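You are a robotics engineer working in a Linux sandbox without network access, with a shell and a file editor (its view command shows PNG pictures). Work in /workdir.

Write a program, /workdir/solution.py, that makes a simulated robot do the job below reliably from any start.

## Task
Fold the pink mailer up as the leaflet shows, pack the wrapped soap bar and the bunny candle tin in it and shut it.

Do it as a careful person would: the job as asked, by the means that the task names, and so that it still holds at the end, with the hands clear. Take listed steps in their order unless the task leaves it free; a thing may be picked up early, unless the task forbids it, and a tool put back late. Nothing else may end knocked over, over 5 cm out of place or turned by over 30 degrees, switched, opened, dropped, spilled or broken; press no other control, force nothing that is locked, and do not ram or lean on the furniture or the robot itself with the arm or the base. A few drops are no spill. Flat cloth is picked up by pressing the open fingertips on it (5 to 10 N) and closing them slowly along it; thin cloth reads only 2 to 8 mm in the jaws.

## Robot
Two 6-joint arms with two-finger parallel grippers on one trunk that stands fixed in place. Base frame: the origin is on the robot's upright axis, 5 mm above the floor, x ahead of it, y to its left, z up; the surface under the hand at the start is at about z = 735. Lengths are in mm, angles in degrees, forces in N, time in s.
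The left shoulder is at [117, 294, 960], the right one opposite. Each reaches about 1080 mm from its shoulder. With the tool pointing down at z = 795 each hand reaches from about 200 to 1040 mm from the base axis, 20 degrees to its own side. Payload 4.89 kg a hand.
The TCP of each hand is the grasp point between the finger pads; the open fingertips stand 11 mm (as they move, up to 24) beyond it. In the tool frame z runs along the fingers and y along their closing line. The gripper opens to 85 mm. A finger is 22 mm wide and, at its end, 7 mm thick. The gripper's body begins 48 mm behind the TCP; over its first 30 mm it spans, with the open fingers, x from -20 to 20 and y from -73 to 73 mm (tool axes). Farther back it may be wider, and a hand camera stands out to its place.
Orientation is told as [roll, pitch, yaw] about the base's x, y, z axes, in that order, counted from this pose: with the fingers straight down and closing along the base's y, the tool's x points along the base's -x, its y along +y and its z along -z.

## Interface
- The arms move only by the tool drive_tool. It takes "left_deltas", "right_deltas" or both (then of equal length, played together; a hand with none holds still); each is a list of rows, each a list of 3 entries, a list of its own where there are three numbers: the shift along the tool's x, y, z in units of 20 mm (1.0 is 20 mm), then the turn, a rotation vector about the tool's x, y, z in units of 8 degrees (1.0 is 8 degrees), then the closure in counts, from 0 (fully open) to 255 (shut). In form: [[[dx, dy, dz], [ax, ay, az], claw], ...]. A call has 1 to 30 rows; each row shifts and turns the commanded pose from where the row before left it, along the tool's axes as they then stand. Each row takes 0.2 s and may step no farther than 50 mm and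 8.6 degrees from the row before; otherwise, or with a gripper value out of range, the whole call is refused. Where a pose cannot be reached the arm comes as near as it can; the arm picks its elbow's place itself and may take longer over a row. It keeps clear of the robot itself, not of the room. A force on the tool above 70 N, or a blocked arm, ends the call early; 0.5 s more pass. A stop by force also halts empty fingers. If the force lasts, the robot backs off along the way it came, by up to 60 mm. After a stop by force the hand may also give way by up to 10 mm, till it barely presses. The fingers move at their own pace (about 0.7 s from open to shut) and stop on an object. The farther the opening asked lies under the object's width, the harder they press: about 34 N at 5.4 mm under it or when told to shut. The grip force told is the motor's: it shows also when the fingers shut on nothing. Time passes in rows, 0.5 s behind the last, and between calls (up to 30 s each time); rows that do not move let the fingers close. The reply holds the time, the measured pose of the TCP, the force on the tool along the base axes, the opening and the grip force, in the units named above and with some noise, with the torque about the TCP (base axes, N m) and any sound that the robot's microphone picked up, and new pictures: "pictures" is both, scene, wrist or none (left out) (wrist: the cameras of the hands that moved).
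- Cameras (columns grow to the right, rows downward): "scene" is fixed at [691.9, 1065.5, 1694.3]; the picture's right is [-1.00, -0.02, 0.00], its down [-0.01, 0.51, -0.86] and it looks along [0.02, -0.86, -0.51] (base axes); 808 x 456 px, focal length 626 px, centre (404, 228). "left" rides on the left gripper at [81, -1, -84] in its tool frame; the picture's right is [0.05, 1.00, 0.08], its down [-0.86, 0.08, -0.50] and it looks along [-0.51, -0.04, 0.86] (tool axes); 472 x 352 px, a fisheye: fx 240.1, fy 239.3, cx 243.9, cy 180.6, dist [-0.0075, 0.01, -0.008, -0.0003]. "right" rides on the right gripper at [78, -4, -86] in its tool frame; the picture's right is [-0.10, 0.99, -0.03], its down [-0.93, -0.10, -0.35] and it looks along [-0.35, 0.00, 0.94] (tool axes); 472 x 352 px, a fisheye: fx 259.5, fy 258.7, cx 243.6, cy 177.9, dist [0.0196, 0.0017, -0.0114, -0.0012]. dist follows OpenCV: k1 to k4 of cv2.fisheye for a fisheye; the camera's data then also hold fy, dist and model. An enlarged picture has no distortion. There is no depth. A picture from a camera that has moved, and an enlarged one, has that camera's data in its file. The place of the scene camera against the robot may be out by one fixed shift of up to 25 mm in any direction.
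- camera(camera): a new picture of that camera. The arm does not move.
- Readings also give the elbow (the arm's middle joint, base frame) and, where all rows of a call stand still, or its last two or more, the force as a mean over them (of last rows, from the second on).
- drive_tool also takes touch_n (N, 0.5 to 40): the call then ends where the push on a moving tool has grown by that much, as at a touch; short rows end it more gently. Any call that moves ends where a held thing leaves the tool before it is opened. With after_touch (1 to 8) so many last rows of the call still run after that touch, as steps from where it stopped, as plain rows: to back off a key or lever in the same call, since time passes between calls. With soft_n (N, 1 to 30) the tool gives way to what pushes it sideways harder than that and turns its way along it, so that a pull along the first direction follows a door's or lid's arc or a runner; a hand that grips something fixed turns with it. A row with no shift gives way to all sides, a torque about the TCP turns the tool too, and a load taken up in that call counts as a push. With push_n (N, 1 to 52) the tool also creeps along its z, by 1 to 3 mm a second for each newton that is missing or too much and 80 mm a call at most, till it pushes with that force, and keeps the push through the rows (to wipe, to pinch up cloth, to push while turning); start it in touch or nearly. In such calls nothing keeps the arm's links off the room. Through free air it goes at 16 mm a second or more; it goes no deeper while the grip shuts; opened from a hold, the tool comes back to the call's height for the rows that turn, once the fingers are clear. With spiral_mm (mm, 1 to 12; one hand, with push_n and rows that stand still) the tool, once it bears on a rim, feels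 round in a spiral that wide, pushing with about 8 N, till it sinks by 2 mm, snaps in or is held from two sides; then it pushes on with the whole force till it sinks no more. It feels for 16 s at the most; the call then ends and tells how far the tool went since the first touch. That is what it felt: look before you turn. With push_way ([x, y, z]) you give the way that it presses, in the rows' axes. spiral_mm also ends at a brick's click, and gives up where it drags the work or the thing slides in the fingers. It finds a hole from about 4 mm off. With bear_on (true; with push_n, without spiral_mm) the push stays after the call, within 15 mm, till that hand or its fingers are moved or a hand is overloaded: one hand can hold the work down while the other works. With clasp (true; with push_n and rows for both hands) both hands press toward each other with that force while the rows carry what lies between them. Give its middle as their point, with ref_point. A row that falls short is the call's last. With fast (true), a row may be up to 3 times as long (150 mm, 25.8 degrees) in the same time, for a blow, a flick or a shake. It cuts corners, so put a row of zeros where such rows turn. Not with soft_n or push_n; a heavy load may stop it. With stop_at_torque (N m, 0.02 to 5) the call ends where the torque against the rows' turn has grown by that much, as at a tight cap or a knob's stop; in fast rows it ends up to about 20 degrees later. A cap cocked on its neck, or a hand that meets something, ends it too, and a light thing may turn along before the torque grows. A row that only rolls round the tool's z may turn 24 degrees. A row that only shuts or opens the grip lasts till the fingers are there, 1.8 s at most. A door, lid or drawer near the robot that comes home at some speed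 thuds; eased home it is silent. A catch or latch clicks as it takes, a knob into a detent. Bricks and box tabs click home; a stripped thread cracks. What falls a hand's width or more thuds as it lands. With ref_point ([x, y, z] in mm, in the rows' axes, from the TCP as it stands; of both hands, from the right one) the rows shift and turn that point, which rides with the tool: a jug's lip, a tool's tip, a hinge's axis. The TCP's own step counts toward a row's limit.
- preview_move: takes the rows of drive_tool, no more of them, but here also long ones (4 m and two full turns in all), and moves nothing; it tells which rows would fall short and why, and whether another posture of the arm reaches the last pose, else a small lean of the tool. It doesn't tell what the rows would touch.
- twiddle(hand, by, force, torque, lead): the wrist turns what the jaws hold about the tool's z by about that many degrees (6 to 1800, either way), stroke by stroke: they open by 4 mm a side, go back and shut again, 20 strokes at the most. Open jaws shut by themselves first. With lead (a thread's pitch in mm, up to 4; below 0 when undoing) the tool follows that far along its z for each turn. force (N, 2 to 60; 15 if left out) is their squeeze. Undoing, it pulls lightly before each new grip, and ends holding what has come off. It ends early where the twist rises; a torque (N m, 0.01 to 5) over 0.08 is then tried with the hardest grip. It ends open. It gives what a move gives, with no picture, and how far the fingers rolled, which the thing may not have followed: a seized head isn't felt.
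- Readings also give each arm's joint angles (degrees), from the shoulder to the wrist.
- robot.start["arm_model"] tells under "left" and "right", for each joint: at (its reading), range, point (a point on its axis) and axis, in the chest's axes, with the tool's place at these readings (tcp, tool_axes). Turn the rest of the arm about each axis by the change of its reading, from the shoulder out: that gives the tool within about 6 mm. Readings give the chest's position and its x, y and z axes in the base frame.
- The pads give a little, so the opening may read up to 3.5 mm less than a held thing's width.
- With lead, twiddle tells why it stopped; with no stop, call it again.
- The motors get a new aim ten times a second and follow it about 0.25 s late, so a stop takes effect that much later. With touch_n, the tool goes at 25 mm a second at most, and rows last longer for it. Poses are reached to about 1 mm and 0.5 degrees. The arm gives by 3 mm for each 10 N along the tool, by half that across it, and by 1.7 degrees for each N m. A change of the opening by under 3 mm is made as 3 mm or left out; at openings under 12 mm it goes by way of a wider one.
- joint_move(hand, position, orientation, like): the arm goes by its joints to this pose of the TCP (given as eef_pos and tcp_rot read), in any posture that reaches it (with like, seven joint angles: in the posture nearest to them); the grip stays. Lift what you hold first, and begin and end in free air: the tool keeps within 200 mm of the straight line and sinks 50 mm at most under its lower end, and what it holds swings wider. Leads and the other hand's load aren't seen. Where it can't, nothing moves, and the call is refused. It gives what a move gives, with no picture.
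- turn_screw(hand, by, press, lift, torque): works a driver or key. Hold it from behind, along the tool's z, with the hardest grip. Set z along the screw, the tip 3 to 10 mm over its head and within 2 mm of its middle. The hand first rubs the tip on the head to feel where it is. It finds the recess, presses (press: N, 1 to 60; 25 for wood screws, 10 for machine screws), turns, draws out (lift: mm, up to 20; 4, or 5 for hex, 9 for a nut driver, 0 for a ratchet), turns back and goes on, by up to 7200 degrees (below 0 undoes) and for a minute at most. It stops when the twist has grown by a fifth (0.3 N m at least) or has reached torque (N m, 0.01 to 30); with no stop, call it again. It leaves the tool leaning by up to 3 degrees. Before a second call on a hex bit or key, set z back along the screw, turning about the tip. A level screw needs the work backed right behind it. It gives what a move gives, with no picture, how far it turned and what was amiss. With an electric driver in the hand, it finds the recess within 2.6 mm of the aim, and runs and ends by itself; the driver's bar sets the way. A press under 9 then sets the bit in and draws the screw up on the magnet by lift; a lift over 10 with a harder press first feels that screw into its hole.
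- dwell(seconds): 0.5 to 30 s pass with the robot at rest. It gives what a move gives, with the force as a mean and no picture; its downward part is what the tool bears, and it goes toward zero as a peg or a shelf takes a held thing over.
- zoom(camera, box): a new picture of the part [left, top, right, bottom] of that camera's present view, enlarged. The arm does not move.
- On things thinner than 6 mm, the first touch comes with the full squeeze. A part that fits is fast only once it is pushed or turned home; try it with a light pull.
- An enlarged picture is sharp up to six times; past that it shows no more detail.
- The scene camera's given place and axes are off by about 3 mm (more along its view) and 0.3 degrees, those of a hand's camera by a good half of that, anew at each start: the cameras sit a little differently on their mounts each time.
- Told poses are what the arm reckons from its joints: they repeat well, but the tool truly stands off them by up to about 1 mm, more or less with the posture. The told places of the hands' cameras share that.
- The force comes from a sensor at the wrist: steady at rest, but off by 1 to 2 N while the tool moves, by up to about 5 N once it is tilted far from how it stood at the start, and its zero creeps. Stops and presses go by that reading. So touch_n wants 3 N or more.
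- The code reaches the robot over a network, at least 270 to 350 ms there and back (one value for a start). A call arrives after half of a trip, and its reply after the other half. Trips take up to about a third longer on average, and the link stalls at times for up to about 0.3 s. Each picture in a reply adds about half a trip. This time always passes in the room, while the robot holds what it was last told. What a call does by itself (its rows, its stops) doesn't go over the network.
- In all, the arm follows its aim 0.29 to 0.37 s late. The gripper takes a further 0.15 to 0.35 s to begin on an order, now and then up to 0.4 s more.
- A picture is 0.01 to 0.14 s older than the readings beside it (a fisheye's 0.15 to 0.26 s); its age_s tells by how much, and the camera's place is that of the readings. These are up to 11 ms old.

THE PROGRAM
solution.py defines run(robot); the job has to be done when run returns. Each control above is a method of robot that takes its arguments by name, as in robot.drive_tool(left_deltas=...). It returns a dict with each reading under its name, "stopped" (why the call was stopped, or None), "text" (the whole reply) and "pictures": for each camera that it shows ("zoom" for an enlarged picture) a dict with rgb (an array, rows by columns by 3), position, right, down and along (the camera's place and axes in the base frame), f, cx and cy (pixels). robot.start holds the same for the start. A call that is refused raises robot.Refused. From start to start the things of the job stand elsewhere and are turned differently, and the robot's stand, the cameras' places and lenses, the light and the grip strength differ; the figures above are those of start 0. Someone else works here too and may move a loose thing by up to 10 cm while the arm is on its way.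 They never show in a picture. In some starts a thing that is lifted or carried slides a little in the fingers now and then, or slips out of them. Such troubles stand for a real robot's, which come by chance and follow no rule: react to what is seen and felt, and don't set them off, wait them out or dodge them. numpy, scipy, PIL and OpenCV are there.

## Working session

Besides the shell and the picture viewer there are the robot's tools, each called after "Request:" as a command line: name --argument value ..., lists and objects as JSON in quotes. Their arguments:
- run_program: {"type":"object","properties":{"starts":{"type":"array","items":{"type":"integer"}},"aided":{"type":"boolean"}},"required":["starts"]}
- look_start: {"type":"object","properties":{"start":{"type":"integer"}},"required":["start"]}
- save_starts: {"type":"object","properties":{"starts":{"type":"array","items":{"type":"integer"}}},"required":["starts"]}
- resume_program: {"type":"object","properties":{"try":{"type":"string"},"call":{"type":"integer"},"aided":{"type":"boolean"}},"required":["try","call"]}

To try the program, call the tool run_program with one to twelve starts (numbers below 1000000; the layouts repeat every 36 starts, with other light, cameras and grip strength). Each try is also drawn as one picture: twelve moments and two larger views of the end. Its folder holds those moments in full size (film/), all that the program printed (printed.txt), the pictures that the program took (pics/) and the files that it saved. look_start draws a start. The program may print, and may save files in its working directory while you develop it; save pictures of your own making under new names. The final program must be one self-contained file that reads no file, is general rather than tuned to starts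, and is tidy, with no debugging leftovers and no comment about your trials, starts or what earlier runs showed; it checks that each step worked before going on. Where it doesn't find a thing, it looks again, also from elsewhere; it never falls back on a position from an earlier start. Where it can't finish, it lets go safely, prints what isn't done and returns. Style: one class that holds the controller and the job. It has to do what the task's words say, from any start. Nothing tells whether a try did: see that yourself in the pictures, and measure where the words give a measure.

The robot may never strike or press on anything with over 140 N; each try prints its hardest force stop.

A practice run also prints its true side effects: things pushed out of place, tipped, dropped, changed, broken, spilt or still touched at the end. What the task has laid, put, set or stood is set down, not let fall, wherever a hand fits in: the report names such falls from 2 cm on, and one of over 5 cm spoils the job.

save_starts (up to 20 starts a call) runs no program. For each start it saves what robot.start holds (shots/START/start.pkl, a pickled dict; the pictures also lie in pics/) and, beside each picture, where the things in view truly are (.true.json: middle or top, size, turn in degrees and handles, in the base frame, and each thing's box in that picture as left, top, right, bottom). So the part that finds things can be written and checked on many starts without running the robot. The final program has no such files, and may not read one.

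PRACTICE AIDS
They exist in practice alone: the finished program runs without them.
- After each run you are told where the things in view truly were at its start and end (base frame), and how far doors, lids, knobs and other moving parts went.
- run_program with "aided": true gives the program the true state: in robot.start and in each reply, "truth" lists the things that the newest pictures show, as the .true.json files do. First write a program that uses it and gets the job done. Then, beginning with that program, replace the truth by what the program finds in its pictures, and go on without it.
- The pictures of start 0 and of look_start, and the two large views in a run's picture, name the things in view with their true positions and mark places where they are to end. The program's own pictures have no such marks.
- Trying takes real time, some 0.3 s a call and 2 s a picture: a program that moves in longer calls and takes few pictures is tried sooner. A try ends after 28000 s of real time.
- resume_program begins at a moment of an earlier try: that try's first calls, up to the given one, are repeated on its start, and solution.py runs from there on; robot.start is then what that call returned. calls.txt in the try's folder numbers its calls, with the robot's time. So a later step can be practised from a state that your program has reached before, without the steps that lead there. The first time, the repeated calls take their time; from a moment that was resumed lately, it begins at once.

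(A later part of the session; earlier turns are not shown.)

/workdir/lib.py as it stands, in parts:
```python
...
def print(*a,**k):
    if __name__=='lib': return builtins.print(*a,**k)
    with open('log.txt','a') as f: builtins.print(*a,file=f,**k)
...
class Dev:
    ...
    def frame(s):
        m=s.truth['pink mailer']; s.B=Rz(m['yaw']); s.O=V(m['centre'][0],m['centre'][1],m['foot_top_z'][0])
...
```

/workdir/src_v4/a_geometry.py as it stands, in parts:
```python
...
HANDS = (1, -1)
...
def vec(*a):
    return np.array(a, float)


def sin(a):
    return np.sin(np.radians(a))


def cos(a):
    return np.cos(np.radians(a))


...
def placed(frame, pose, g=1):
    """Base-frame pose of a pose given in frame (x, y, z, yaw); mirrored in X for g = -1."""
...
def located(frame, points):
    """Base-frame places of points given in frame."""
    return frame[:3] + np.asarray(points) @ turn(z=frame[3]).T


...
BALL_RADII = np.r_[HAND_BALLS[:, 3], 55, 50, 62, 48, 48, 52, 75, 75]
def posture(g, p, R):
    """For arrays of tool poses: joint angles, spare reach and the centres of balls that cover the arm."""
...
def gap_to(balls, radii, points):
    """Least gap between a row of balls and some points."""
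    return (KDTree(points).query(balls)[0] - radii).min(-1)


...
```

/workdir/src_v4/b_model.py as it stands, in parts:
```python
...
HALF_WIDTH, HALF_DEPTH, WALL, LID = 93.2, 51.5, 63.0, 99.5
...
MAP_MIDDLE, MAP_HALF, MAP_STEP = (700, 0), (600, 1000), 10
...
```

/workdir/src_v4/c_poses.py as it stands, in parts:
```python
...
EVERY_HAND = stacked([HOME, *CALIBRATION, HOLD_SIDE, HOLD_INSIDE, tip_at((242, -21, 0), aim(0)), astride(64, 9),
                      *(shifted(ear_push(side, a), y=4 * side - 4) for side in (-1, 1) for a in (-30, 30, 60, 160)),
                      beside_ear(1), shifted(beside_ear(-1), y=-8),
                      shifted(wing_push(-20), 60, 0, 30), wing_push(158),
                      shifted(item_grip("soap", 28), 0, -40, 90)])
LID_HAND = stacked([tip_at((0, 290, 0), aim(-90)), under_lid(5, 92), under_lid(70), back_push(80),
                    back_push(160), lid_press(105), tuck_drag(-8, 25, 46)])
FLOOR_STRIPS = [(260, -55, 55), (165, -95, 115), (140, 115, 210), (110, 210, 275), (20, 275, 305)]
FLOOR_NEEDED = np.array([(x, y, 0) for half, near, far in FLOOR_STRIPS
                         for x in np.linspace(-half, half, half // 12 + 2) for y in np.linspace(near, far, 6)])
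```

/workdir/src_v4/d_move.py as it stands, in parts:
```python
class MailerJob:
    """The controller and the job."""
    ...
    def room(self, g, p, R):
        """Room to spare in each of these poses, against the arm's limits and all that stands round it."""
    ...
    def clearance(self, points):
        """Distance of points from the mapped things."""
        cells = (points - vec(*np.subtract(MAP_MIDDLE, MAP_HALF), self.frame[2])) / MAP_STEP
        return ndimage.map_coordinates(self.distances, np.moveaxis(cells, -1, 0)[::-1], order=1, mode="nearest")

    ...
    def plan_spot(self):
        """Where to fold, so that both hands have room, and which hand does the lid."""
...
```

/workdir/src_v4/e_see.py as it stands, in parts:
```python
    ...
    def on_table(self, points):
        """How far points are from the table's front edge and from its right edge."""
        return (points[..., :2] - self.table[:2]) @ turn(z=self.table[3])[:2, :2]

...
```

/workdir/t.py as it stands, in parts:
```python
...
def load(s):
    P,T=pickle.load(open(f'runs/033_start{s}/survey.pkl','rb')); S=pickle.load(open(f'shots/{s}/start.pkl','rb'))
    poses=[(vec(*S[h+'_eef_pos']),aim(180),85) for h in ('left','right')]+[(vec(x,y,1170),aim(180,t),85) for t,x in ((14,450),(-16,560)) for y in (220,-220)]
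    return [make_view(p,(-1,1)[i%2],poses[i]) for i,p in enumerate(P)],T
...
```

```bash
cd /workdir && cat src/c_poses.py; RETRY=0 ./mk 8
```

```text
# ---------------------------------------------------------------- the right hand's poses in the mailer's frame

HOME = (vec(265, -10, 190), aim(-45), 0)
LOOKOUT = (vec(135, -15, 280), aim(0, 8), 85)
OVERHEAD = (vec(0, -20, 280), aim(-90, 0, -12), 85)
CALIBRATION = [(vec(-10, 40, 260), aim(-165), 85), OVERHEAD, LOOKOUT]
LEDGE = aim(180, 50)


def pressing(x, y, z, R, opening=0):
    return touching(vec(x, y, z), -UP, R, opening)


HOLD_BACK = pressing(0, 95, CARD, aim(-30, 5, -25))
HOLD_BASE = pressing(35, -8, CARD, aim(-90, 0, -12), 85)
HOLD_SIDE = pressing(170, 0, CARD, aim(0, 25), 85)
HOLD_INSIDE = pressing(42, 10, CARD, aim(-55, 5, -19))
HOLD_RIM = opened(tip_at((98.5, -24, 64), aim(0, 17)), 30)
IN_FRONT = (vec(140, -65, 200), aim(-65, 10, -12), 0)
WAY_INSIDE = [IN_FRONT, *(shifted(HOLD_INSIDE, *by) for by in ((15, -60, 95), (5, -28, 50), (0, -6, 20)))]


def blend(table, x):
    """Row of a table, interpolated at x in its first column."""
    table = np.array(table, float)
    return [np.interp(x, table[:, 0], column) for column in table.T[1:]]


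def wall_face(x, side, angle, radius):
    """Point on the outside of the front (side -1) or back (+1) wall, folded to this angle."""
    return vec(x, side * (HALF_DEPTH + radius * cos(angle) + CARD / 2 * sin(angle)),
               radius * sin(angle) + CARD / 2 * (1 - cos(angle)))


def front_pinch(camera, lean, tilt=0, lift=0):
    return (vec(0, -HALF_DEPTH - 34 * sin(tilt), CARD / 2 + 34 * cos(tilt) + lift),
            turn(tilt) @ aim(camera, lean), 0)


def under_lid(angle, x=58):
    return tip_at((x, HALF_DEPTH + 200 * cos(angle), CARD / 2 + 200 * sin(angle)), LEDGE, 1)


def back_push(angle):
    """Fingertips behind the raised lid; they slide down on to the back wall as it folds over."""
    radius, x, y = blend([(98, 155, 28, 24), (112, 110, 18, 20), (128, 55, 10, 8), (150, 58, 10, 0)], angle)
    return touching(wall_face(20, 1, angle, radius), vec(0, -sin(angle), cos(angle)), aim(180, x, y))


def ear_push(side, angle):
    """Fingertips low on the outside of a front (side -1) or back (+1) ear."""
    R = aim(*blend([(-30, 35, 38, 18), (0, 35, 40, 12), (30, 25, 38, 0), (60, 0, 28, -10), (90, -30, 16, -16),
                    (120, -50, 8, -18), (150, -70, 4, -22), (175, -85, 2, -25)] if side > 0 else
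                   [(-30, -110, -5, -18), (0, -110, 4, -17), (30, -120, 15, -19), (60, -135, 25, -16),
                    (90, -145, 20, -9), (120, -135, 12, -5), (150, -115, 7, -3), (175, -95, 2, -2)], angle))
    along, way = vec(cos(angle), -side * sin(angle), 0), vec(-sin(angle), -side * cos(angle), 0)
    p = touching(vec(89.9, side * HALF_DEPTH, 0) + 37 * along - CARD / 2 * way, way, R)[0]
    return vec(p[0], p[1], pressing(0, 0, 7, R)[0][2]), R, 0


def beside_ear(side):
    return shifted(ear_push(side, -30), 30, 12 * side)


def inner_face(outer, rim, slope, radius, y):
    """Point on the inner side wall's outside, and the way to push it, for these angles of the side."""
    way = vec(-sin(slope), 0, cos(slope))
    parts = ((WALL, outer), (6.9, outer + rim), (radius, slope))
    return vec(HALF_WIDTH, y, CARD / 2) + sum(n * vec(cos(a), 0, sin(a)) for n, a in parts) - CARD / 2 * way, way


def side_push(outer, bend, radius):
    """Fingertips under the inner side wall, which is bent this far against the outer one."""
    return tip_at(inner_face(outer, 10, outer + bend, radius, -21)[0], aim(0, outer / 4, -outer / 9), -1)


def straddle(slope, radius, lean, forward, camera=-90):
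    """One finger on the inner side wall and, once that has come over, the other outside the outer wall."""
    R = turn(forward * -camera / 90) @ aim(camera, lean)
    point, way = inner_face(90, np.interp(slope, (235, 270), (12, 60)), slope, radius,
                            -10 * (1 + camera / 90) + 1.4 * (forward - 22))
    opening = max(0, (95 - point[0]) / cos(lean) * np.interp(slope, (140, 175), (0, 1)))
    return touching(point, way, R, opening, (-np.sign(R[0, 1]),) if opening else (-1, 1))


def astride(height, opening):
    """Jaws either side of a rolled side wall, with the palm at about this height."""
    return vec(90, 11, height - 30.7), aim(-90, 0, -35), opening


def wing_pinch(angle, opening):
    """Jaws round the upper edge of a wing that is folded to this angle."""
    return placed(vec(82, HALF_DEPTH, 0, -angle), (vec(40, 0, 130), aim(0, 25), opening))


def wing_push(angle):
    """Fingertips behind a wing that is folded to this angle."""
    R = aim(-90, *blend([(-20, 20, 8), (0, 20, 5), (45, 26, 5), (90, 30, -15), (120, 20, -32), (170, 3, -38)], angle))
    along, way = vec(cos(angle), -sin(angle), 0), vec(-sin(angle), -cos(angle), 0)
    hinge = vec(82, np.interp(angle, (-20, 0, 60, 120, 160), (55, 46, 44, 54, 60)), 112)
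    return touching(hinge + 42 * along - CARD / 2 * way, way, R)


def tuck_drag(lean, bend, radius):
    """Front finger of the open jaws on the tuck flap, with the lid leaning forward by lean."""
    way = vec(0, -cos(lean + bend), -sin(lean + bend))
    point = vec(20, 49, 64.4) + sum(n * vec(0, -sin(a), cos(a)) for n, a in ((LID, lean), (radius, lean + bend)))
    return touching(point - CARD / 2 * way, way, aim(0), 50, (1,))


def tuck_steer(forward, height, lean):
    """Open jaws over the lid's front fold, the front fingertip this far from the lid's hinge."""
    R = aim(0, 0, -lean)
    return vec(20, 50.2 - forward, 64.4 + height) - R @ vec(0, 25, tip_length(50)), R, 50


def lid_press(angle, lean=0, opening=85):
    """Rear fingertip on the middle of the lid, which is folded to this angle."""
    R = aim(0, 0, -lean)
    point = vec(20, 50.2 - 44 * sin(angle), 64.4 + 44 * cos(angle))
    return point - R @ vec(0, -opening / 2, tip_length(opening)), R, opening


def item_grip(name, lean, tip=0):
    """Open jaws round the soap or the tin, in a frame under its middle with Y along it."""
    _, width, height = ITEMS[name]
    R = turn(y=tip) @ aim(-90, 0, -lean)
    lowest = 1.5 + 32 * abs(sin(tip)) if tip else height - 16.3
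    return vec(0, 0, lowest + 11 * abs(sin(lean))) - R[:, 2] * tip_length(width), R, 85


def over_floor(grip, x, y, z):
    """A gripped item over the mailer's floor, tipped so that the knuckles clear the nearer side wall."""
    tip = turn(y=-14 * np.sign(x))
    return vec(x, y, z) + tip @ grip[0], tip @ grip[1], grip[2]


PACKING_GRIPS = [(26, 0, 0), (22, 0, 0)]  # lean along the item, tip across it, skew against it
ALL_GRIPS = [*product((20, 0, -20, 38, -38), [0], (0, -20, 20)), *product((0, 20, -20), (-11, 11), [0])]
EVERY_HAND = stacked([HOME, *CALIBRATION, HOLD_SIDE, HOLD_INSIDE, tip_at((242, -21, 0), aim(0)), astride(64, 9),
                      *(shifted(ear_push(side, a), y=4 * side - 4) for side in (-1, 1) for a in (-30, 30, 60, 160)),
                      beside_ear(1), shifted(beside_ear(-1), y=-8),
                      shifted(wing_push(-20), 60, 0, 30), wing_push(158),
                      shifted(item_grip("soap", 28), 0, -40, 90)])
LID_HAND = stacked([tip_at((0, 290, 0), aim(-90)), under_lid(5, 92), under_lid(70), back_push(80),
                    back_push(160), lid_press(105), tuck_drag(-8, 25, 46)])
FLOOR_STRIPS = [(260, -55, 55), (165, -95, 115), (140, 115, 210), (110, 210, 275), (20, 275, 305)]
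FLOOR_NEEDED = np.array([(x, y, 0) for half, near, far in FLOOR_STRIPS
                         for x in np.linspace(-half, half, half // 12 + 2) for y in np.linspace(near, far, 6)])
```

Request:
run_program --starts '[1145]' --aided true

```text
start 1145: the program ran to its end; ended at 396 s after 138 calls; force stops 0; side effects: none; picture: runs/079_start1145/film.png
truly, at the start (base frame, mm): pink mailer middle [504.0, -307.0, 747.0], turned -158.0 degrees; wrapped soap bar middle [804.0, -122.0, 757.0], turned 91.0 degrees; pink mailer inside top [506.0, -311.0, 749.0], turned -158.0 degrees; bunny candle tin middle [394.0, -602.0, 755.0], turned 154.0 degrees; striped carousel roof middle [646.0, 106.0, 772.0], turned -83.0 degrees; pink mailer left front ear middle [577.0, -189.0, 747.0], turned to -0.0 degrees (shut 90.0, open 0.0); pink mailer front wall middle [473.0, -230.0, 747.0], turned to 0.0 degrees (shut 90.0, open 0.0); pink mailer left wall top middle [652.0, -246.0, 747.0], turned to -0.0 degrees (shut 90.0, open 0.0); pink mailer left inner wall middle [683.0, -234.0, 747.0], turned to -0.0 degrees (shut 90.0, open 0.0); pink mailer left outer wall middle [620.0, -260.0, 747.0], turned to -0.0 degrees (shut 90.0, open 0.0); flowered carousel column middle [568.0, 278.0, 805.0], turned -102.0 degrees; pink mailer right front ear middle [369.0, -274.0, 747.0], turned to -0.0 degrees (shut 90.0, open 0.0); pink mailer left back ear middle [639.0, -340.0, 747.0], turned to 0.0 degrees (shut 90.0, open 0.0); pink mailer back wall middle [535.0, -384.0, 747.0], turned to -0.0 degrees (shut 90.0, open 0.0); pink mailer right outer wall middle [388.0, -354.0, 747.0], turned to -0.0 degrees (shut 90.0, open 0.0)
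truly, at the end (base frame, mm): pink mailer middle [486.0, -147.0, 747.0], turned -95.0 degrees; wrapped soap bar middle [856.0, -83.0, 757.0], turned 116.0 degrees; pink mailer inside top [490.0, -147.0, 749.0], turned -95.0 degrees; bunny candle tin middle [394.0, -602.0, 755.0], turned 154.0 degrees; pink mailer tuck flap middle [541.0, -152.0, 934.0], turned to 33.6 degrees (shut 90.0, open 0.0); pink mailer right lid wing middle [540.0, -257.0, 860.0], turned to 0.2 degrees (shut 90.0, open 0.0); pink mailer left lid wing middle [558.0, -48.0, 860.0], turned to 0.2 degrees (shut 90.0, open 0.0); pink mailer lid middle [549.0, -152.0, 860.0], turned to -0.2 degrees (shut 90.0, open 0.0); pink mailer right front ear middle [447.0, -235.0, 779.0], turned to 87.1 degrees (shut 90.0, open 0.0); pink mailer left front ear middle [463.0, -54.0, 779.0], turned to 88.7 degrees (shut 90.0, open 0.0); pink mailer right back ear middle [511.0, -239.0, 780.0], turned to 91.3 degrees (shut 90.0, open 0.0); pink mailer left back ear middle [526.0, -60.0, 780.0], turned to 88.8 degrees (shut 90.0, open 0.0); pink mailer right outer wall middle [476.0, -272.0, 747.0], turned to 0.0 degrees (shut 90.0, open 0.0); pink mailer right wall top middle [473.0, -306.0, 747.0], turned to -0.7 degrees (shut 90.0, open 0.0); pink mailer left outer wall middle [497.0, -23.0, 747.0], turned to 0.1 degrees (shut 90.0, open 0.0); pink mailer left wall top middle [500.0, 12.0, 747.0], turned to -0.8 degrees (shut 90.0, open 0.0)
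truly, parts that move: pink mailer left front ear turns from 90 (shut) to 0 (open) degrees: -0 at the start, -42.1 to 159.8 on the way, 88.7 at the end; pink mailer front wall turns from 90 (shut) to 0 (open) degrees: 0 at the start, 0 to 152.1 on the way, 85.5 at the end; pink mailer left wall top turns from 90 (shut) to 0 (open) degrees: -0 at the start, -0.8 to -0 on the way, -0.8 at the end; pink mailer left inner wall turns from 90 (shut) to 0 (open) degrees: -0 at the start, -0 to 0.9 on the way, 0.7 at the end; pink mailer left outer wall turns from 90 (shut) to 0 (open) degrees: -0 at the start, -0.1 to 0.7 on the way, 0.1 at the end; pink mailer right front ear turns from 90 (shut) to 0 (open) degrees: -0 at the start, -42.1 to 157.2 on the way, 87.1 at the end; pink mailer left back ear turns from 90 (shut) to 0 (open) degrees: 0 at the start, -43.2 to 156.9 on the way, 88.8 at the end; pink mailer back wall turns from 90 (shut) to 0 (open) degrees: -0 at the start, -0 to 152.2 on the way, 84.2 at the end
The mailer is packed and shut.
```

```bash
cd /workdir && ./L 1145 0 | grep -E "==|spot|ROOM|GAP|plan|FAIL|!"; ./L 1145 7 | head -40; python3 - <<'E'
import cv2,numpy as np,glob
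P=sorted(glob.glob('/workdir/runs/078_start1145/pics/*.png'))
print([p.split('/')[-1][:-4] for p in P])
sel=[p for p in P if 78<=int(p.split('/')[-1][:3])<=185][:20]
ims=[]
for p in sel:
    im=cv2.resize(cv2.imread(p),(354,264)); cv2.putText(im,p.split('/')[-1][:-4],(4,16),0,.55,(0,0,255),2); ims.append(im)
ims+=[ims[0]*0]*(-len(ims)%5)
cv2.imwrite('/workdir/v/a.png',np.vstack([np.hstack(ims[i:i+5]) for i in range(0,len(ims),5)]))
E
```

```text
== 0 find the things #0 call 0 t0 cpu0 [700. 0. 740. 0.]
== 1 fold the front wall up #0 call 8 t9 cpu3 [504.2 -309.2 744.3 202.3]
== 2 move the mailer to a free spot #0 call 24 t62 cpu5 [509.9 -311.8 744.8 202.5]
 spot -17 [490.1 -144.9 744.3 -94. ] [250. 650.] 1
 plan soap [800.6 -121.2 744.3 90. ] room25 g1 [90. 0. 20.] [-407.5 -88.7 63.3]
 plan soap [801.2 -118.9 744.8 90.8] room25 g1 [90.8 -0.3 20. ] [-407.5 -88.7 63.3]
 ! 33 stopped in row 8 (right hand): the force on the tool changed by as muc
== 3 measure the mailer's place #0 call 46 t127 cpu10 [492.5 -150.7 744.8 -93.9]
== 4 curl the tuck flap #0 call 61 t167 cpu11 [489.9 -150.2 744.8 -94.2]
== 5 fold the back wall up #0 call 77 t209 cpu12 [489.9 -149.1 744.8 -94.6]
#83 fold_back_wall:1288 r e[0 1 0] F[0 0 1] o0 ROOM-9
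== 6 fold the right ears in #0 call 101 t282 cpu16 [485.9 -147.6 744.8 -95.1]
== 7 fold the left ears in #0 call 120 t338 cpu20 [486.1 -147. 744.8 -95. ]
#126 fold_ears:1316 l e[-1 -1 0] F[-1 3 -3] o0 ROOM-12
#128 fold_ears:1317 l e[-1 -1 0] F[-2 -1 -1] o0 lbe=157 ROOM-17
## /workdir/runs/079_start1145
== 7 fold the left ears in #0 call 120 t338 cpu20 [486.1 -147. 744.8 -95. ]
#123 hold:739 r e[0 1 14] F[-5 -8 44] o86 
 scan bk 84
 fit#124 n1 q0.88 bk:84 ft:87 | P@[-0.6 -0.2 2.2] y0.1 t0 bw=84 fw=85 lfe=-20 rbe=91 rfe=87 tf=34
 scan bk 84.57098966783202
 fit#124 n1 q0.86 bk:84 ft:86 | P@[-0.7 -0.9 2.2] y-0.1 t0 bw=84 fw=85 lfe=-20 rbe=91 rfe=87 tf=34
#126 fold_ears:1316 l e[-1 -1 0] F[-1 3 -3] o0 ROOM-12
#128 fold_ears:1317 l e[-1 -1 0] F[-2 -1 -1] o0 lbe=157 ROOM-17
#129 fold_ears:1318 l e[0 -1 0] F[-1 0 -1] o0 lbe=89 
#132 fold_ears:1317 l e[0 -1 1] F[-1 0 0] o0 lfe=160 
#133 fold_ears:1318 l e[1 -2 1] F[0 1 -1] o0 lfe=89 
 scan bk 84.1359756581762
 scan lbe 90
 scan lfe 90
 fit#138 n2 q0.89 bk:84 ft:87 | P@[-0.3 -0.5 2.2] y0.1 t0 lbe=89 lfe=89 rbe=91 rfe=87 tf=34
 scan bk 84.0997570252734
 scan lbe 90
 scan lfe 90
 fit#138 n2 q0.89 bk:84 ft:87 | P@[-0.3 -0.5 2.2] y0.1 t0 lbe=89 lfe=89 rbe=91 rfe=87 tf=34
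END t394 P@[-0.3 -0.5 2.2] y0.1 t0 lbe=89 lfe=89 rbe=91 rfe=87 tf=34
['000_left', '000_right', '000_scene', '001_right', '002_left', '005_right', '006_left', '008_right', '009_left', '016_left', '030_left', '037_right', '050_right', '061_right', '062_left', '066_right', '069_right', '071_right', '075_left', '078_left', '080_left', '088_right', '099_right', '106_right', '129_right', '130_left', '135_right', '151_right', '152_left', '156_left', '172_right', '173_left', '175_right', '176_left', '181_left', '196_right', '197_left', '202_right', '252_right', '253_left', '259_right', '298_right', '299_left', '302_left', '336_right', '337_left', '342_right', '354_right', '356_right', '360_right', '371_right', '373_right', '375_right', '376_left', '382_right', '394_right', '395_left', '397_right', '398_left', '404_left', '416_right', '417_left', '423_right', '439_right', '440_left']
```

View /workdir/v/a.png

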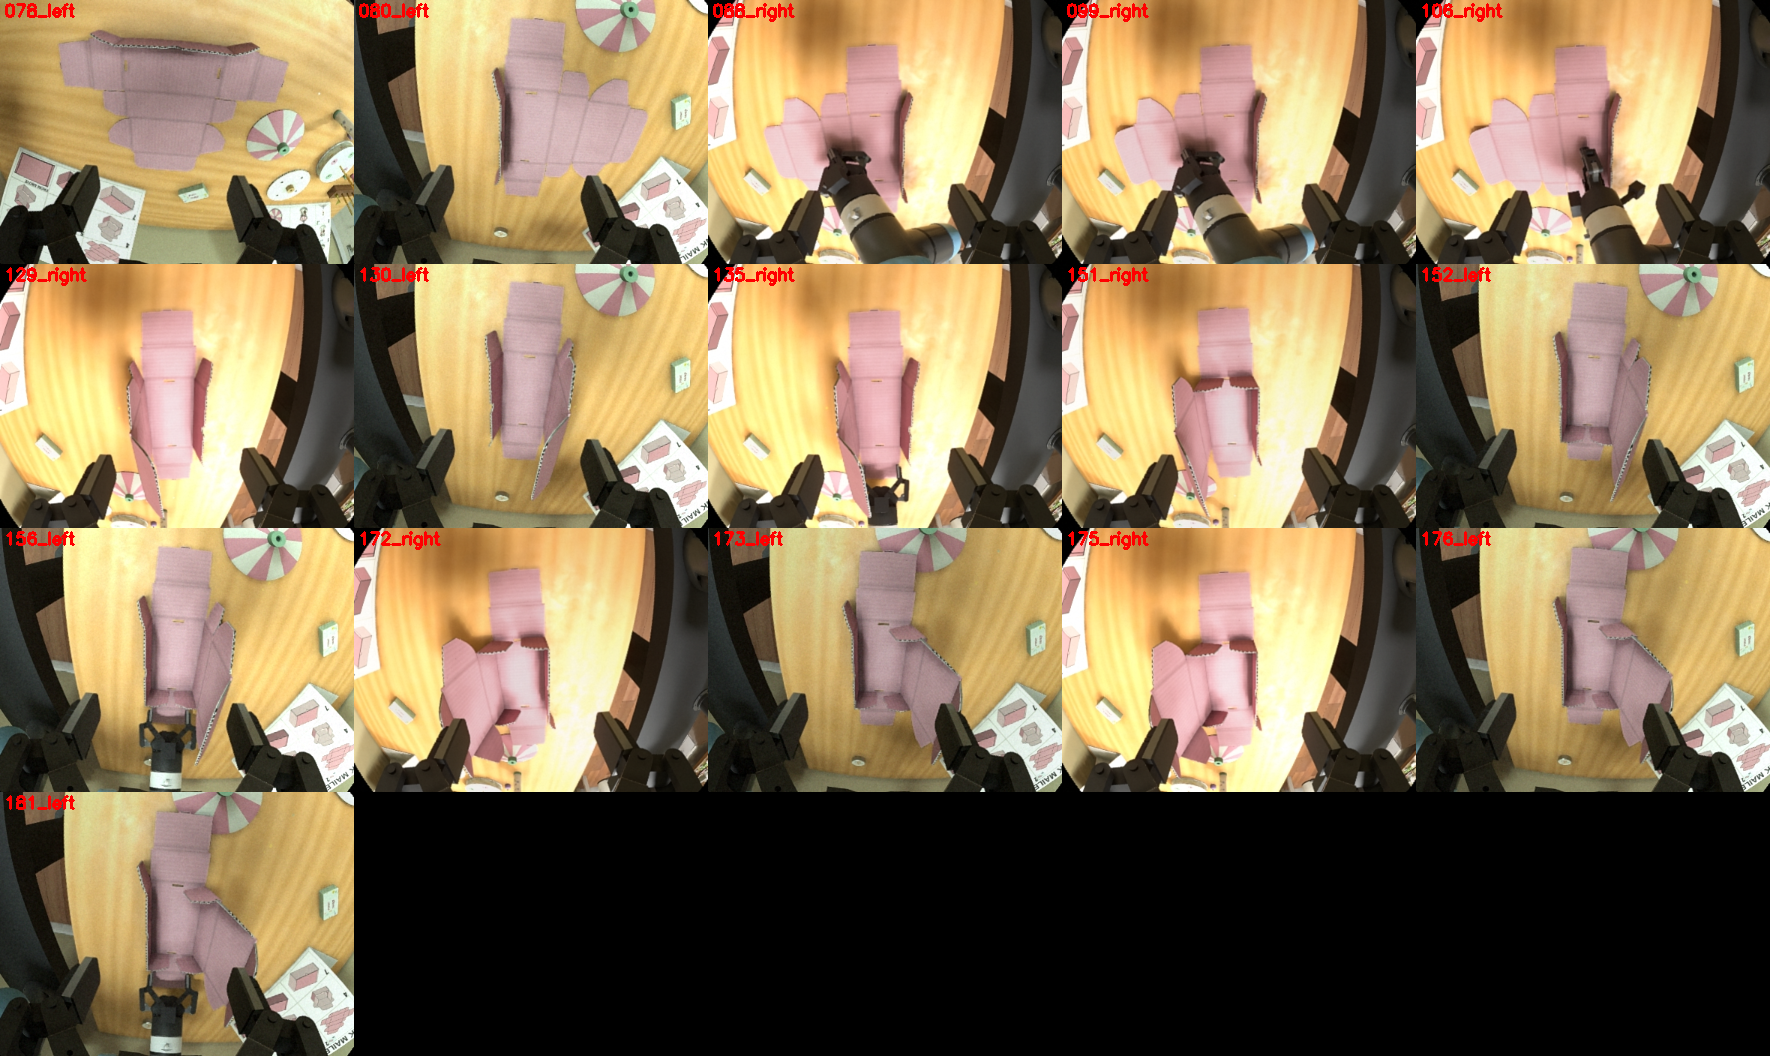

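```bash
cd /workdir && export OMP_NUM_THREADS=1 OPENBLAS_NUM_THREADS=1; sed -n 1,175p src/a_geometry.py; cat > t40.py <<'E'
import sys,pickle,glob
exec(''.join(open(f).read() for f in sorted(glob.glob('/workdir/src/*.py'))))
np.set_printoptions(precision=0,suppress=True,linewidth=220)
d,_=pickle.load(open(sys.argv[1],'rb'))
j=MailerJob.__new__(MailerJob); j.__dict__.update(d)
solid=np.arange(0,700,MAP_STEP)[:,None,None]<j.heights; solid[0,0,0]=True; j.distances=(ndimage.distance_transform_edt(~solid)-.5)*MAP_STEP
print(j.table,j.frame)
s=j
rows=[]
for depth,left,yaw in product(range(85,330,15),range(470,660,15),range(-106,-73,4)):
    spot=vec(*located(s.table,(depth,left,0)),yaw)
    floor=located(spot,FLOOR_NEEDED)
    corners=located(spot,[(240*g,-HALF_DEPTH,0) for g in HANDS])
    r=[s.room(g,*placed(spot,EVERY_HAND,g))[0] for g in HANDS]; l=[s.room(g,*placed(spot,LID_HAND,g))[0] for g in HANDS]
    v=[s.clearance(floor).min(),s.on_table(corners).min()-5,r[0].min(),r[1].min(),max(l[0].min(),l[1].min())]
    rows.append([min(v),depth,left,yaw,*spot[:2],*v,r[0].argmin(),r[1].argmin(),l[0].min(),l[0].argmin(),l[1].min(),l[1].argmin()])
rows=np.array(rows); print('min depth left yaw x y floor corner R L lid iR iL lidR i lidL i'); print(rows[np.argsort(-rows[:,0])[:25]])
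im=cv2.applyColorMap(np.clip(j.heights,0,255).astype(np.uint8),cv2.COLORMAP_JET); cv2.imwrite('v/a.png',cv2.resize(im[::-1],None,fx=5,fy=5,interpolation=0))
E
python3 t40.py runs/079_start1145/state2.pkl
```

```text
"""Fold the pink mailer, pack the soap bar and the candle tin in it, and shut it.

Lengths are in mm and angles in degrees. A hand is named by its side g: +1 right, -1 left.
The mailer's frame has its origin under the middle of the base, X to the right and Y toward the lid.
A pose is the TCP's position, its rotation matrix and the jaws' opening.
"""
import re
from functools import partial
from itertools import product

import cv2
import numpy as np
from scipy import ndimage
from scipy.optimize import least_squares
from scipy.spatial import KDTree
from scipy.spatial.transform import Rotation

HANDS = (1, -1)
NAME = {1: "right", -1: "left"}


# ---------------------------------------------------------------- geometry

def vec(*a):
    return np.array(a, float)


def sin(a):
    return np.sin(np.radians(a))


def cos(a):
    return np.cos(np.radians(a))


def norm(v):
    return np.linalg.norm(v, axis=-1)


def wrap(a):
    return (a + 180) % 360 - 180


def turn(x=0.0, y=0.0, z=0.0):
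    """Rotation matrix of a rotation vector."""
    return cv2.Rodrigues(np.radians([x, y, z]))[0]


def turn_between(A, B):
    """Rotation vector that leads from A to B, in A's axes."""
    return Rotation.from_matrix(A.T @ B).as_rotvec(degrees=True)


UP = vec(0, 0, 1)
FLIP_X = np.diag([-1.0, 1, 1])
FLIP_Y = np.diag([1.0, -1, 1])


def aim(camera, x=0.0, y=0.0):
    """Fingers down with the camera at this azimuth, the wrist then leaning toward +x and +y."""
    return turn(-y, x) @ turn(z=camera) @ np.diag([1.0, -1, -1])


def unaim(R):
    """The arguments of aim that give R."""
    back = -R[:, 2]
    lean = back[:2] / np.sinc(np.arccos(np.clip(back[2], -1, 1)) / np.pi)
    x, y = np.degrees(lean)
    side = turn(y, -x) @ R[:, 0]
    return vec(np.degrees(np.arctan2(side[1], side[0])), x, y)


def shifted(pose, x=0.0, y=0.0, z=0.0):
    return (pose[0] + vec(x, y, z), *pose[1:])


def backed(pose, distance):
    return (pose[0] - distance * pose[1][:, 2], *pose[1:])


def opened(pose, opening):
    return pose[0], pose[1], opening


def placed(frame, pose, g=1):
    """Base-frame pose of a pose given in frame (x, y, z, yaw); mirrored in X for g = -1."""
    p, R = np.asarray(pose[0], float), pose[1]
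    if g < 0:
        p, R = p @ FLIP_X, FLIP_X @ R @ FLIP_Y
    B = turn(z=frame[3])
    return (frame[:3] + p @ B.T, B @ R, *pose[2:])


def located(frame, points):
    """Base-frame places of points given in frame."""
    return frame[:3] + np.asarray(points) @ turn(z=frame[3]).T


def stacked(poses):
    return np.array([q[0] for q in poses], float), np.array([q[1] for q in poses])


# ---------------------------------------------------------------- the arms

ARM_ROOT = vec(60, 420, 960)
UPPER_ARM, FOREARM, WRIST_ASIDE, WRIST_BACK, TOOL = 425, 392, 134, 100, 242
TRUNK_FRONT = 120
JOINT_RANGE = np.array([[-170, 170], [-95, 112], [-90, 159], [-66, 273], [15, 165], [-175, 175]])
HAND_BALLS = np.array([(0, 0, -18, 28), (0, 35, -58, 30), (0, -35, -58, 30), (82, 0, -100, 26),
                       (45, 0, -118, 22), (-42, 0, -102, 27), (0, 0, -105, 44), (0, 0, -150, 44),
                       (0, 0, -195, 46), (0, 0, -242, 50), (0, 0, -275, 46)], float)
BALL_RADII = np.r_[HAND_BALLS[:, 3], 55, 50, 62, 48, 48, 52, 75, 75]


def posture(g, p, R):
    """For arrays of tool poses: joint angles, spare reach and the centres of balls that cover the arm."""
    balls = p[:, None] + HAND_BALLS[:, :3] @ R.transpose(0, 2, 1)
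    if g > 0:
        p, R = p @ FLIP_Y, FLIP_Y @ R @ FLIP_Y
    z = R[:, :, 2]
    wrist3 = p - TOOL * z - ARM_ROOT
    swing = np.arctan2(wrist3[:, 1], wrist3[:, 0]) + np.arcsin(np.minimum(1, WRIST_ASIDE / norm(wrist3[:, :2])))
    ahead = np.column_stack([np.cos(swing), np.sin(swing), 0 * swing])
    aside = np.cross(UP, ahead)
    link = np.cross(z, aside)
    link /= norm(link)[:, None]
    wrist2 = wrist3 - WRIST_BACK * link
    wrist1 = wrist2 + WRIST_ASIDE * aside
    span = norm(wrist1)
    bend = np.arccos(np.clip((span ** 2 - UPPER_ARM ** 2 - FOREARM ** 2) / (2 * UPPER_ARM * FOREARM), -1, 1))
    pitch = (np.arctan2((wrist1 * ahead).sum(1), wrist1[:, 2])
             - np.arctan2(FOREARM * np.sin(bend), UPPER_ARM + FOREARM * np.cos(bend)))
    joints = np.column_stack([
        -swing, pitch, bend, pitch + bend + np.arctan2(link[:, 2], (link * ahead).sum(1)),
        np.arccos(np.clip(-(z * aside).sum(1), -1, 1)),
        np.arctan2(-(link * R[:, :, 1]).sum(1), -(link * R[:, :, 0]).sum(1))])
    elbow = UPPER_ARM * (ahead * np.sin(pitch)[:, None] + UP * np.cos(pitch)[:, None])
    forearm = [wrist1 + k * (elbow - wrist1) for k in (0, 0.25, 0.5, 0.75, 1)]
    links = ARM_ROOT + np.stack([wrist2, (wrist1 + wrist2) / 2, *forearm, elbow - WRIST_ASIDE * aside], 1)
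    if g > 0:
        links = links @ FLIP_Y
    return np.degrees(joints), UPPER_ARM + FOREARM - span, np.concatenate([balls, links], 1)


def arm_gap(a, b):
    """Least gap between two arms, given by the centres of their balls."""
    gaps = norm(a[..., :, None, :] - b[..., None, :, :]) - BALL_RADII[:, None] - BALL_RADII
    return gaps.min((-1, -2))


def gap_to(balls, radii, points):
    """Least gap between a row of balls and some points."""
    return (KDTree(points).query(balls)[0] - radii).min(-1)


def sweep(g, start, goals, step=40):
    """Poses, a row apart, that lead from start through the goals, rolling the way the last joint allows."""
    poses = []
    for goal in goals:
        a, change = unaim(start[1]), wrap(unaim(goal[1]) - unaim(start[1]))
        ways = []
        for extra in (0, -360 * np.sign(change[0])) if abs(change[0]) > 20 else (0,):
            roll = change + vec(extra, 0, 0)
            n = int(np.ceil(max(norm(goal[0] - start[0]) / step, norm(roll) / 7.2, 1)))
            ways.append([(start[0] + k * (goal[0] - start[0]), aim(*(a + k * roll)), goal[2])
                         for k in np.linspace(0, 1, n + 1)])
        if len(ways) > 1:
            ways.sort(key=lambda way: np.abs(np.diff(posture(g, *stacked(way))[0][:, 5])).sum())
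        poses += ways[0][1:]
        start = goal
    return poses


def tip_length(opening):
    """How far the fingertips stand beyond the TCP."""
[ 152. -754.  744.   -8.] [ 510. -312.  745.  202.]
min depth left yaw x y floor corner R L lid iR iL lidR i lidL i
[[  -8.  280.  650. -102.  520. -149.   -5.  207.   29.   -8.   -2.    9.    4.   -2.    1. -272.    0.]
 [  -8.  265.  650. -106.  505. -147.   -5.  176.   10.   -8.    6.    9.    4.    6.    0. -255.    0.]
 [  -8.  280.  635. -102.  518. -164.   -5.  207.   21.   -8.   -7.    9.    4.   -7.    0. -312.    0.]
 [  -8.  265.  635. -106.  503. -162.   -5.  176.    0.   -8.    1.    9.    4.    1.    0. -297.    0.]
 [  -9.  280.  650. -106.  520. -149.   -5.  191.   25.   -7.   -9.    9.    4.   -9.    0. -318.    0.]
 [  -9.  265.  635. -102.  503. -162.   -5.  192.    6.   -9.    6.    9.   13.    6.    0. -249.    0.]
 [ -11.  265.  650. -102.  505. -147.   -5.  192.   15.  -11.   13.    9.   16.   13.    1. -208.    0.]
 [ -12.  280.  620. -102.  516. -179.   -5.  207.   13.   -8.  -12.    9.    4.  -12.    0. -354.    0.]
 [ -12.  250.  650. -102.  490. -145.   -5.  177.   -1.  -12.   26.    9.   16.   26.    0. -144.    0.]
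 [ -13.  280.  635. -106.  518. -164.   -5.  191.   15.   -8.  -13.    9.    4.  -13.    0. -359.    0.]
 [ -13.  265.  635.  -98.  503. -162.   -5.  208.   13.  -13.   -8.    9.   13.   -8.    1. -197.    0.]
 [ -14.  265.  650.  -98.  505. -147.   -5.  208.   21.  -14.   -6.    9.   16.   -6.    1. -156.    0.]
 [ -14.  265.  620. -102.  501. -177.   -5.  192.  -14.  -13.    2.    9.   13.    2.    0. -291.    0.]
 [ -15.  265.  620.  -98.  501. -177.   -5.  208.    4.  -15.  -12.   17.   13.  -12.    1. -238.    0.]
 [ -15.  250.  635.  -98.  488. -160.   -5.  194.  -14.  -15.    7.    9.   13.    7.    1. -133.    0.]
 [ -16.  250.  650.  -98.  490. -145.   -5.  194.    6.  -16.    8.    9.   12.    8.    1.  -92.    0.]
 [ -16.  295.  650. -102.  535. -151.   -5.  222.   44.   -8.  -16.    9.    4.  -16.    1. -336.    0.]
 [ -17.  280.  620. -106.  516. -179.   -5.  191.    7.   -8.  -17.    9.    4.  -17.    0. -402.    0.]
 [ -17.  280.  605. -106.  514. -194.   -5.  191.   -8.   -8.  -17.    9.    4.  -17.    0. -446.    0.]
 [ -18.  280.  605. -102.  514. -194.   -5.  207.    6.   -7.  -18.    9.    4.  -18.    0. -396.    0.]
 [ -18.  250.  650.  -94.  490. -145.    2.  177.   12.  -18.   -7.   17.   12.   -7.    1.  -36.    0.]
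 [ -18.  280.  590. -102.  512. -208.    1.  207.   -9.   -3.  -18.   17.    4.  -18.    0. -439.    0.]
 [ -19.  235.  650.  -94.  475. -143.   17.  162.   -6.  -19.    6.    9.   12.    6.    1.  -22.    1.]
 [ -19.  250.  635.  -94.  488. -160.    4.  177.    0.  -19.  -13.   17.   12.  -13.    1.  -75.    0.]
 [ -19.  235.  650.  -90.  475. -143.   22.  146.   -8.  -19.   -7.   17.   12.   -7.    1.  -27.    1.]]
```

View /workdir/v/a.png

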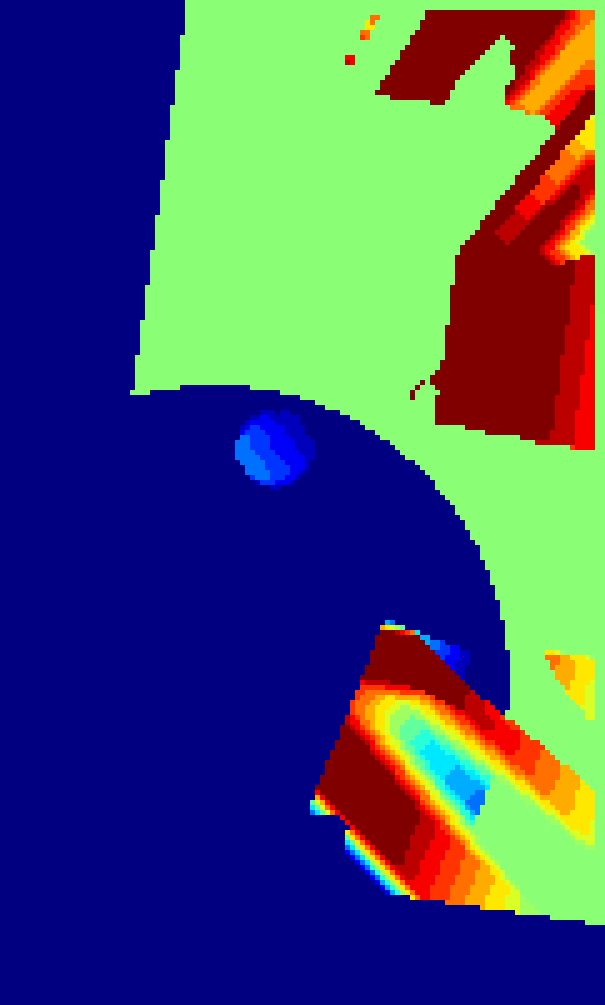

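```bash
cd /workdir && grep -H "  spot" runs/0[4-7]*/log.txt | sed -E 's/runs\/([0-9]+)_start([0-9]+)\/log.txt: *spot/\2 \1/' | awk '{r[$1]=$0} END{for(k in r) print r[k]}' | sort -k3,3n | awk '{print $1%36, $0}' | head -24; grep -H "  spot" runs/0[4-7]*/log.txt | sed -E 's/runs\/([0-9]+)_start([0-9]+)\/log.txt: *spot/\2 \1/' | awk '{r[$1]=$0} END{print length(r)}'; ls shots | wc -l
```

```text
29 29 048 -36 [ 492.3 -210.6  741.5  -98. ] [265. 590.] 1
29 281 054 -24 [ 514.8 -221.5  745.5 -102. ] [280. 575.] 1
29 245 054 -22 [ 515.3 -206.7  746.1 -102. ] [280. 590.] 1
29 1145 079 -17 [ 490.1 -144.9  744.3  -94. ] [250. 650.] 1
10 10 042 -1 [ 533.5 -234.1  746.7  -90. ] [145. 550.] 1
10 226 053 0 [ 516.3 -198.   743.   -90. ] [125. 590.] 1
19 235 053 1 [ 522.  -197.8  744.8  -97. ] [185. 550.] 1
6 6 044 1 [ 484.1 -126.4  734.1  -97.5] [225. 550.] 1
19 19 046 3 [ 563.5 -199.3  747.8  -97.5] [225. 550.] 1
2 2 044 6 [470.8 -99.5 741.1 -92.5] [225. 530.] 1
6 294 057 7 [ 481.  -107.   732.4 -102. ] [220. 575.] 1
21 21 047 8 [473.  -66.3 743.5 -83.5] [ 85. 490.] 1
15 303 059 8 [505.3  46.5 729.9 -94. ] [220. 575.] 1
4 220 053 9 [475.8   7.9 727.9 -76. ] [145. 510.] 1
23 23 047 12 [ 528.4 -148.1  735.7  -94. ] [165. 530.] 1
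31 247 053 12 [ 572.  -113.3  746.   -90. ] [ 85. 510.] 1
1 1 044 13 [608.9 177.8 738.2 -73.8] [145. 530.] -1
32 32 048 13 [ 479.9 -107.3  743.5  -90. ] [145. 530.] 1
2 254 054 14 [478.3 -99.7 739.2 -98. ] [235. 530.] 1
6 1122 073 15 [ 492.1 -117.   730.6 -106. ] [235. 560.] 1
19 271 054 15 [ 558.  -199.6  744.  -106. ] [220. 545.] 1
22 22 047 16 [609.3  89.2 738.2 -90. ] [145. 550.] -1
1 1117 073 17 [614.1 177.3 737.4 -74. ] [145. 530.] -1
3 291 057 17 [472.2  -7.6 738.2 -86. ] [130. 530.] 1
79
56
```

```bash
cd /workdir && export OMP_NUM_THREADS=1 OPENBLAS_NUM_THREADS=1; ls -d runs/*_start{29,245,281,1145,1109,65,101} 2>/dev/null; python3 - <<'E'
import pickle,glob
for r in ('048_start29','054_start245','054_start281','079_start1145'):
    f=sorted(glob.glob(f'/workdir/runs/{r}/view*.pkl'))
    if not f: print(r,'none'); continue
    t=pickle.load(open(f[8],'rb'))[-1]
    for n in t:
        if 'roof' in n or 'mailer leaflet' in n or 'column' in n: print(r,{k:v for k,v in t[n].items() if k!='box'})
E
grep -n "MAP_" src/b_model.py
```

```text
runs/033_start29
runs/048_start29
runs/053_start245
runs/054_start245
runs/054_start281
runs/065_start1109
runs/078_start1145
runs/079_start1145
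048_start29 {'name': 'striped carousel roof', 'centre': [646.0, 106.0, 772.0], 'size': [160.0, 160.0, 52.0], 'yaw': -83.0, 'tilt': 0, 'foot_top_z': [746.0, 798.0]}
048_start29 {'name': 'flowered carousel column', 'centre': [568.0, 278.0, 805.0], 'size': [30.0, 30.0, 119.0], 'yaw': -102.0, 'tilt': 0, 'foot_top_z': [746.0, 865.0]}
048_start29 {'name': 'mailer leaflet', 'centre': [870.0, -459.0, 879.0], 'size': [420.0, 193.0, 265.0], 'yaw': -112.0, 'tilt': 0, 'foot_top_z': [746.0, 1011.0]}
054_start245 {'name': 'striped carousel roof', 'centre': [646.0, 106.0, 772.0], 'size': [160.0, 160.0, 52.0], 'yaw': -83.0, 'tilt': 0, 'foot_top_z': [746.0, 798.0]}
054_start245 {'name': 'flowered carousel column', 'centre': [568.0, 278.0, 805.0], 'size': [30.0, 30.0, 119.0], 'yaw': -102.0, 'tilt': 0, 'foot_top_z': [746.0, 865.0]}
054_start245 {'name': 'mailer leaflet', 'centre': [870.0, -459.0, 879.0], 'size': [420.0, 193.0, 265.0], 'yaw': -112.0, 'tilt': 0, 'foot_top_z': [746.0, 1011.0]}
054_start281 {'name': 'striped carousel roof', 'centre': [646.0, 106.0, 772.0], 'size': [160.0, 160.0, 52.0], 'yaw': -83.0, 'tilt': 0, 'foot_top_z': [746.0, 798.0]}
054_start281 {'name': 'flowered carousel column', 'centre': [568.0, 278.0, 805.0], 'size': [30.0, 30.0, 119.0], 'yaw': -102.0, 'tilt': 0, 'foot_top_z': [746.0, 865.0]}
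054_start281 {'name': 'mailer leaflet', 'centre': [870.0, -459.0, 879.0], 'size': [420.0, 193.0, 265.0], 'yaw': -112.0, 'tilt': 0, 'foot_top_z': [746.0, 1011.0]}
079_start1145 {'name': 'striped carousel roof', 'centre': [646.0, 106.0, 772.0], 'size': [160.0, 160.0, 52.0], 'yaw': -83.0, 'tilt': 0, 'foot_top_z': [746.0, 798.0]}
079_start1145 {'name': 'flowered carousel column', 'centre': [568.0, 278.0, 805.0], 'size': [30.0, 30.0, 119.0], 'yaw': -102.0, 'tilt': 0, 'foot_top_z': [746.0, 865.0]}
079_start1145 {'name': 'mailer leaflet', 'centre': [870.0, -459.0, 879.0], 'size': [420.0, 193.0, 265.0], 'yaw': -112.0, 'tilt': 0, 'foot_top_z': [746.0, 1011.0]}
7:MAP_MIDDLE, MAP_HALF, MAP_STEP = (700, 0), (600, 1000), 10
```

```bash
cd /workdir && export OMP_NUM_THREADS=1 OPENBLAS_NUM_THREADS=1; cat > t41.py <<'E'
import sys,pickle,glob
exec(''.join(open(f).read() for f in sorted(glob.glob('/workdir/src/*.py'))))
np.set_printoptions(precision=0,suppress=True,linewidth=220)
from multiprocessing import Pool
def cone(c,z0):
    P=[(c[0]+r*cos(a),c[1]+r*sin(a),z0+(52 if r<11 else 4+40*(1-r/80))) for r in range(0,81,5) for a in range(0,360,5)]
    return np.array(P)
def go(run):
    d,_=pickle.load(open(f'runs/{run}/state2.pkl','rb'))
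    out=[]
    for mode in (0,1,2):
        s=MailerJob.__new__(MailerJob); s.__dict__.update(d)
        h=s.heights
        if mode>=1: h=np.maximum(h,np.minimum(ndimage.distance_transform_edt(h>0)*MAP_STEP,80))
        solid=np.arange(0,700,MAP_STEP)[:,None,None]<h; solid[0,0,0]=True; s.distances=(ndimage.distance_transform_edt(~solid)-.5)*MAP_STEP
        if mode>=1: s.distances=np.where(solid,.5-ndimage.distance_transform_edt(solid),ndimage.distance_transform_edt(~solid)-.5)*MAP_STEP
        global FLOOR_NEEDED
        strips=FLOOR_STRIPS if mode<2 else [(260,-40,0),(235,-55,55)]+FLOOR_STRIPS[1:]
        FLOOR_NEEDED=np.array([(x, y, 0) for half, near, far in strips for x in np.linspace(-half, half, half // 12 + 2) for y in np.linspace(near, far, 6)])
        spot,g=s.plan_spot()
        r=[s.room(g,*placed(spot,EVERY_HAND,g))[0] for g in HANDS]; l=s.room(g,*placed(spot,LID_HAND,g))[0]
        b=posture(-1,*placed(spot,EVERY_HAND,-1))[2]; t=gap_to(b[:,1:],BALL_RADII[1:],cone((646,106),s.frame[2]))
        out.append(f'{run} m{mode} {spot} R{r[0].min():.0f}@{r[0].argmin()} L{r[1].min():.0f}@{r[1].argmin()} lid{l.min():.0f}@{l.argmin()} true{t.min():.0f}@{t.argmin()}')
    return '\n'.join(out)
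with Pool(4) as p: print('\n'.join(p.map(go,sys.argv[1:])))
E
nproc; python3 t41.py 048_start29 054_start245 054_start281 079_start1145
```

```text
1
048_start29 m0 [ 486. -149.  741.  -94.] R5@17 L-31@12 lid-3@1 true-10@16
048_start29 m1 [ 520. -230.  741. -102.] R-18@17 L-20@6 lid-33@0 true34@13
048_start29 m2 [ 509. -198.  741. -102.] R-3@9 L-20@4 lid-15@0 true20@13
054_start245 m0 [ 515. -207.  746. -102.] R3@17 L-22@4 lid-22@0 true27@13
054_start245 m1 [ 515. -207.  746. -102.] R3@17 L-22@4 lid-22@0 true27@13
054_start245 m2 [ 515. -207.  746. -102.] R3@17 L-22@4 lid-22@0 true27@13
054_start281 m0 [ 515. -221.  745. -102.] R-24@17 L-14@4 lid-22@0 true34@13
054_start281 m1 [ 515. -221.  745. -102.] R-24@17 L-14@4 lid-22@0 true34@13
054_start281 m2 [ 504. -190.  745. -102.] R-20@9 L-24@13 lid-2@0 true20@13
079_start1145 m0 [ 490. -145.  744.  -94.] R12@17 L-18@12 lid-7@1 true-6@16
079_start1145 m1 [ 512. -208.  744. -102.] R-9@17 L-3@4 lid-18@0 true28@13
079_start1145 m2 [ 501. -177.  744. -102.] R-14@9 L-13@13 lid2@0 true12@13
```

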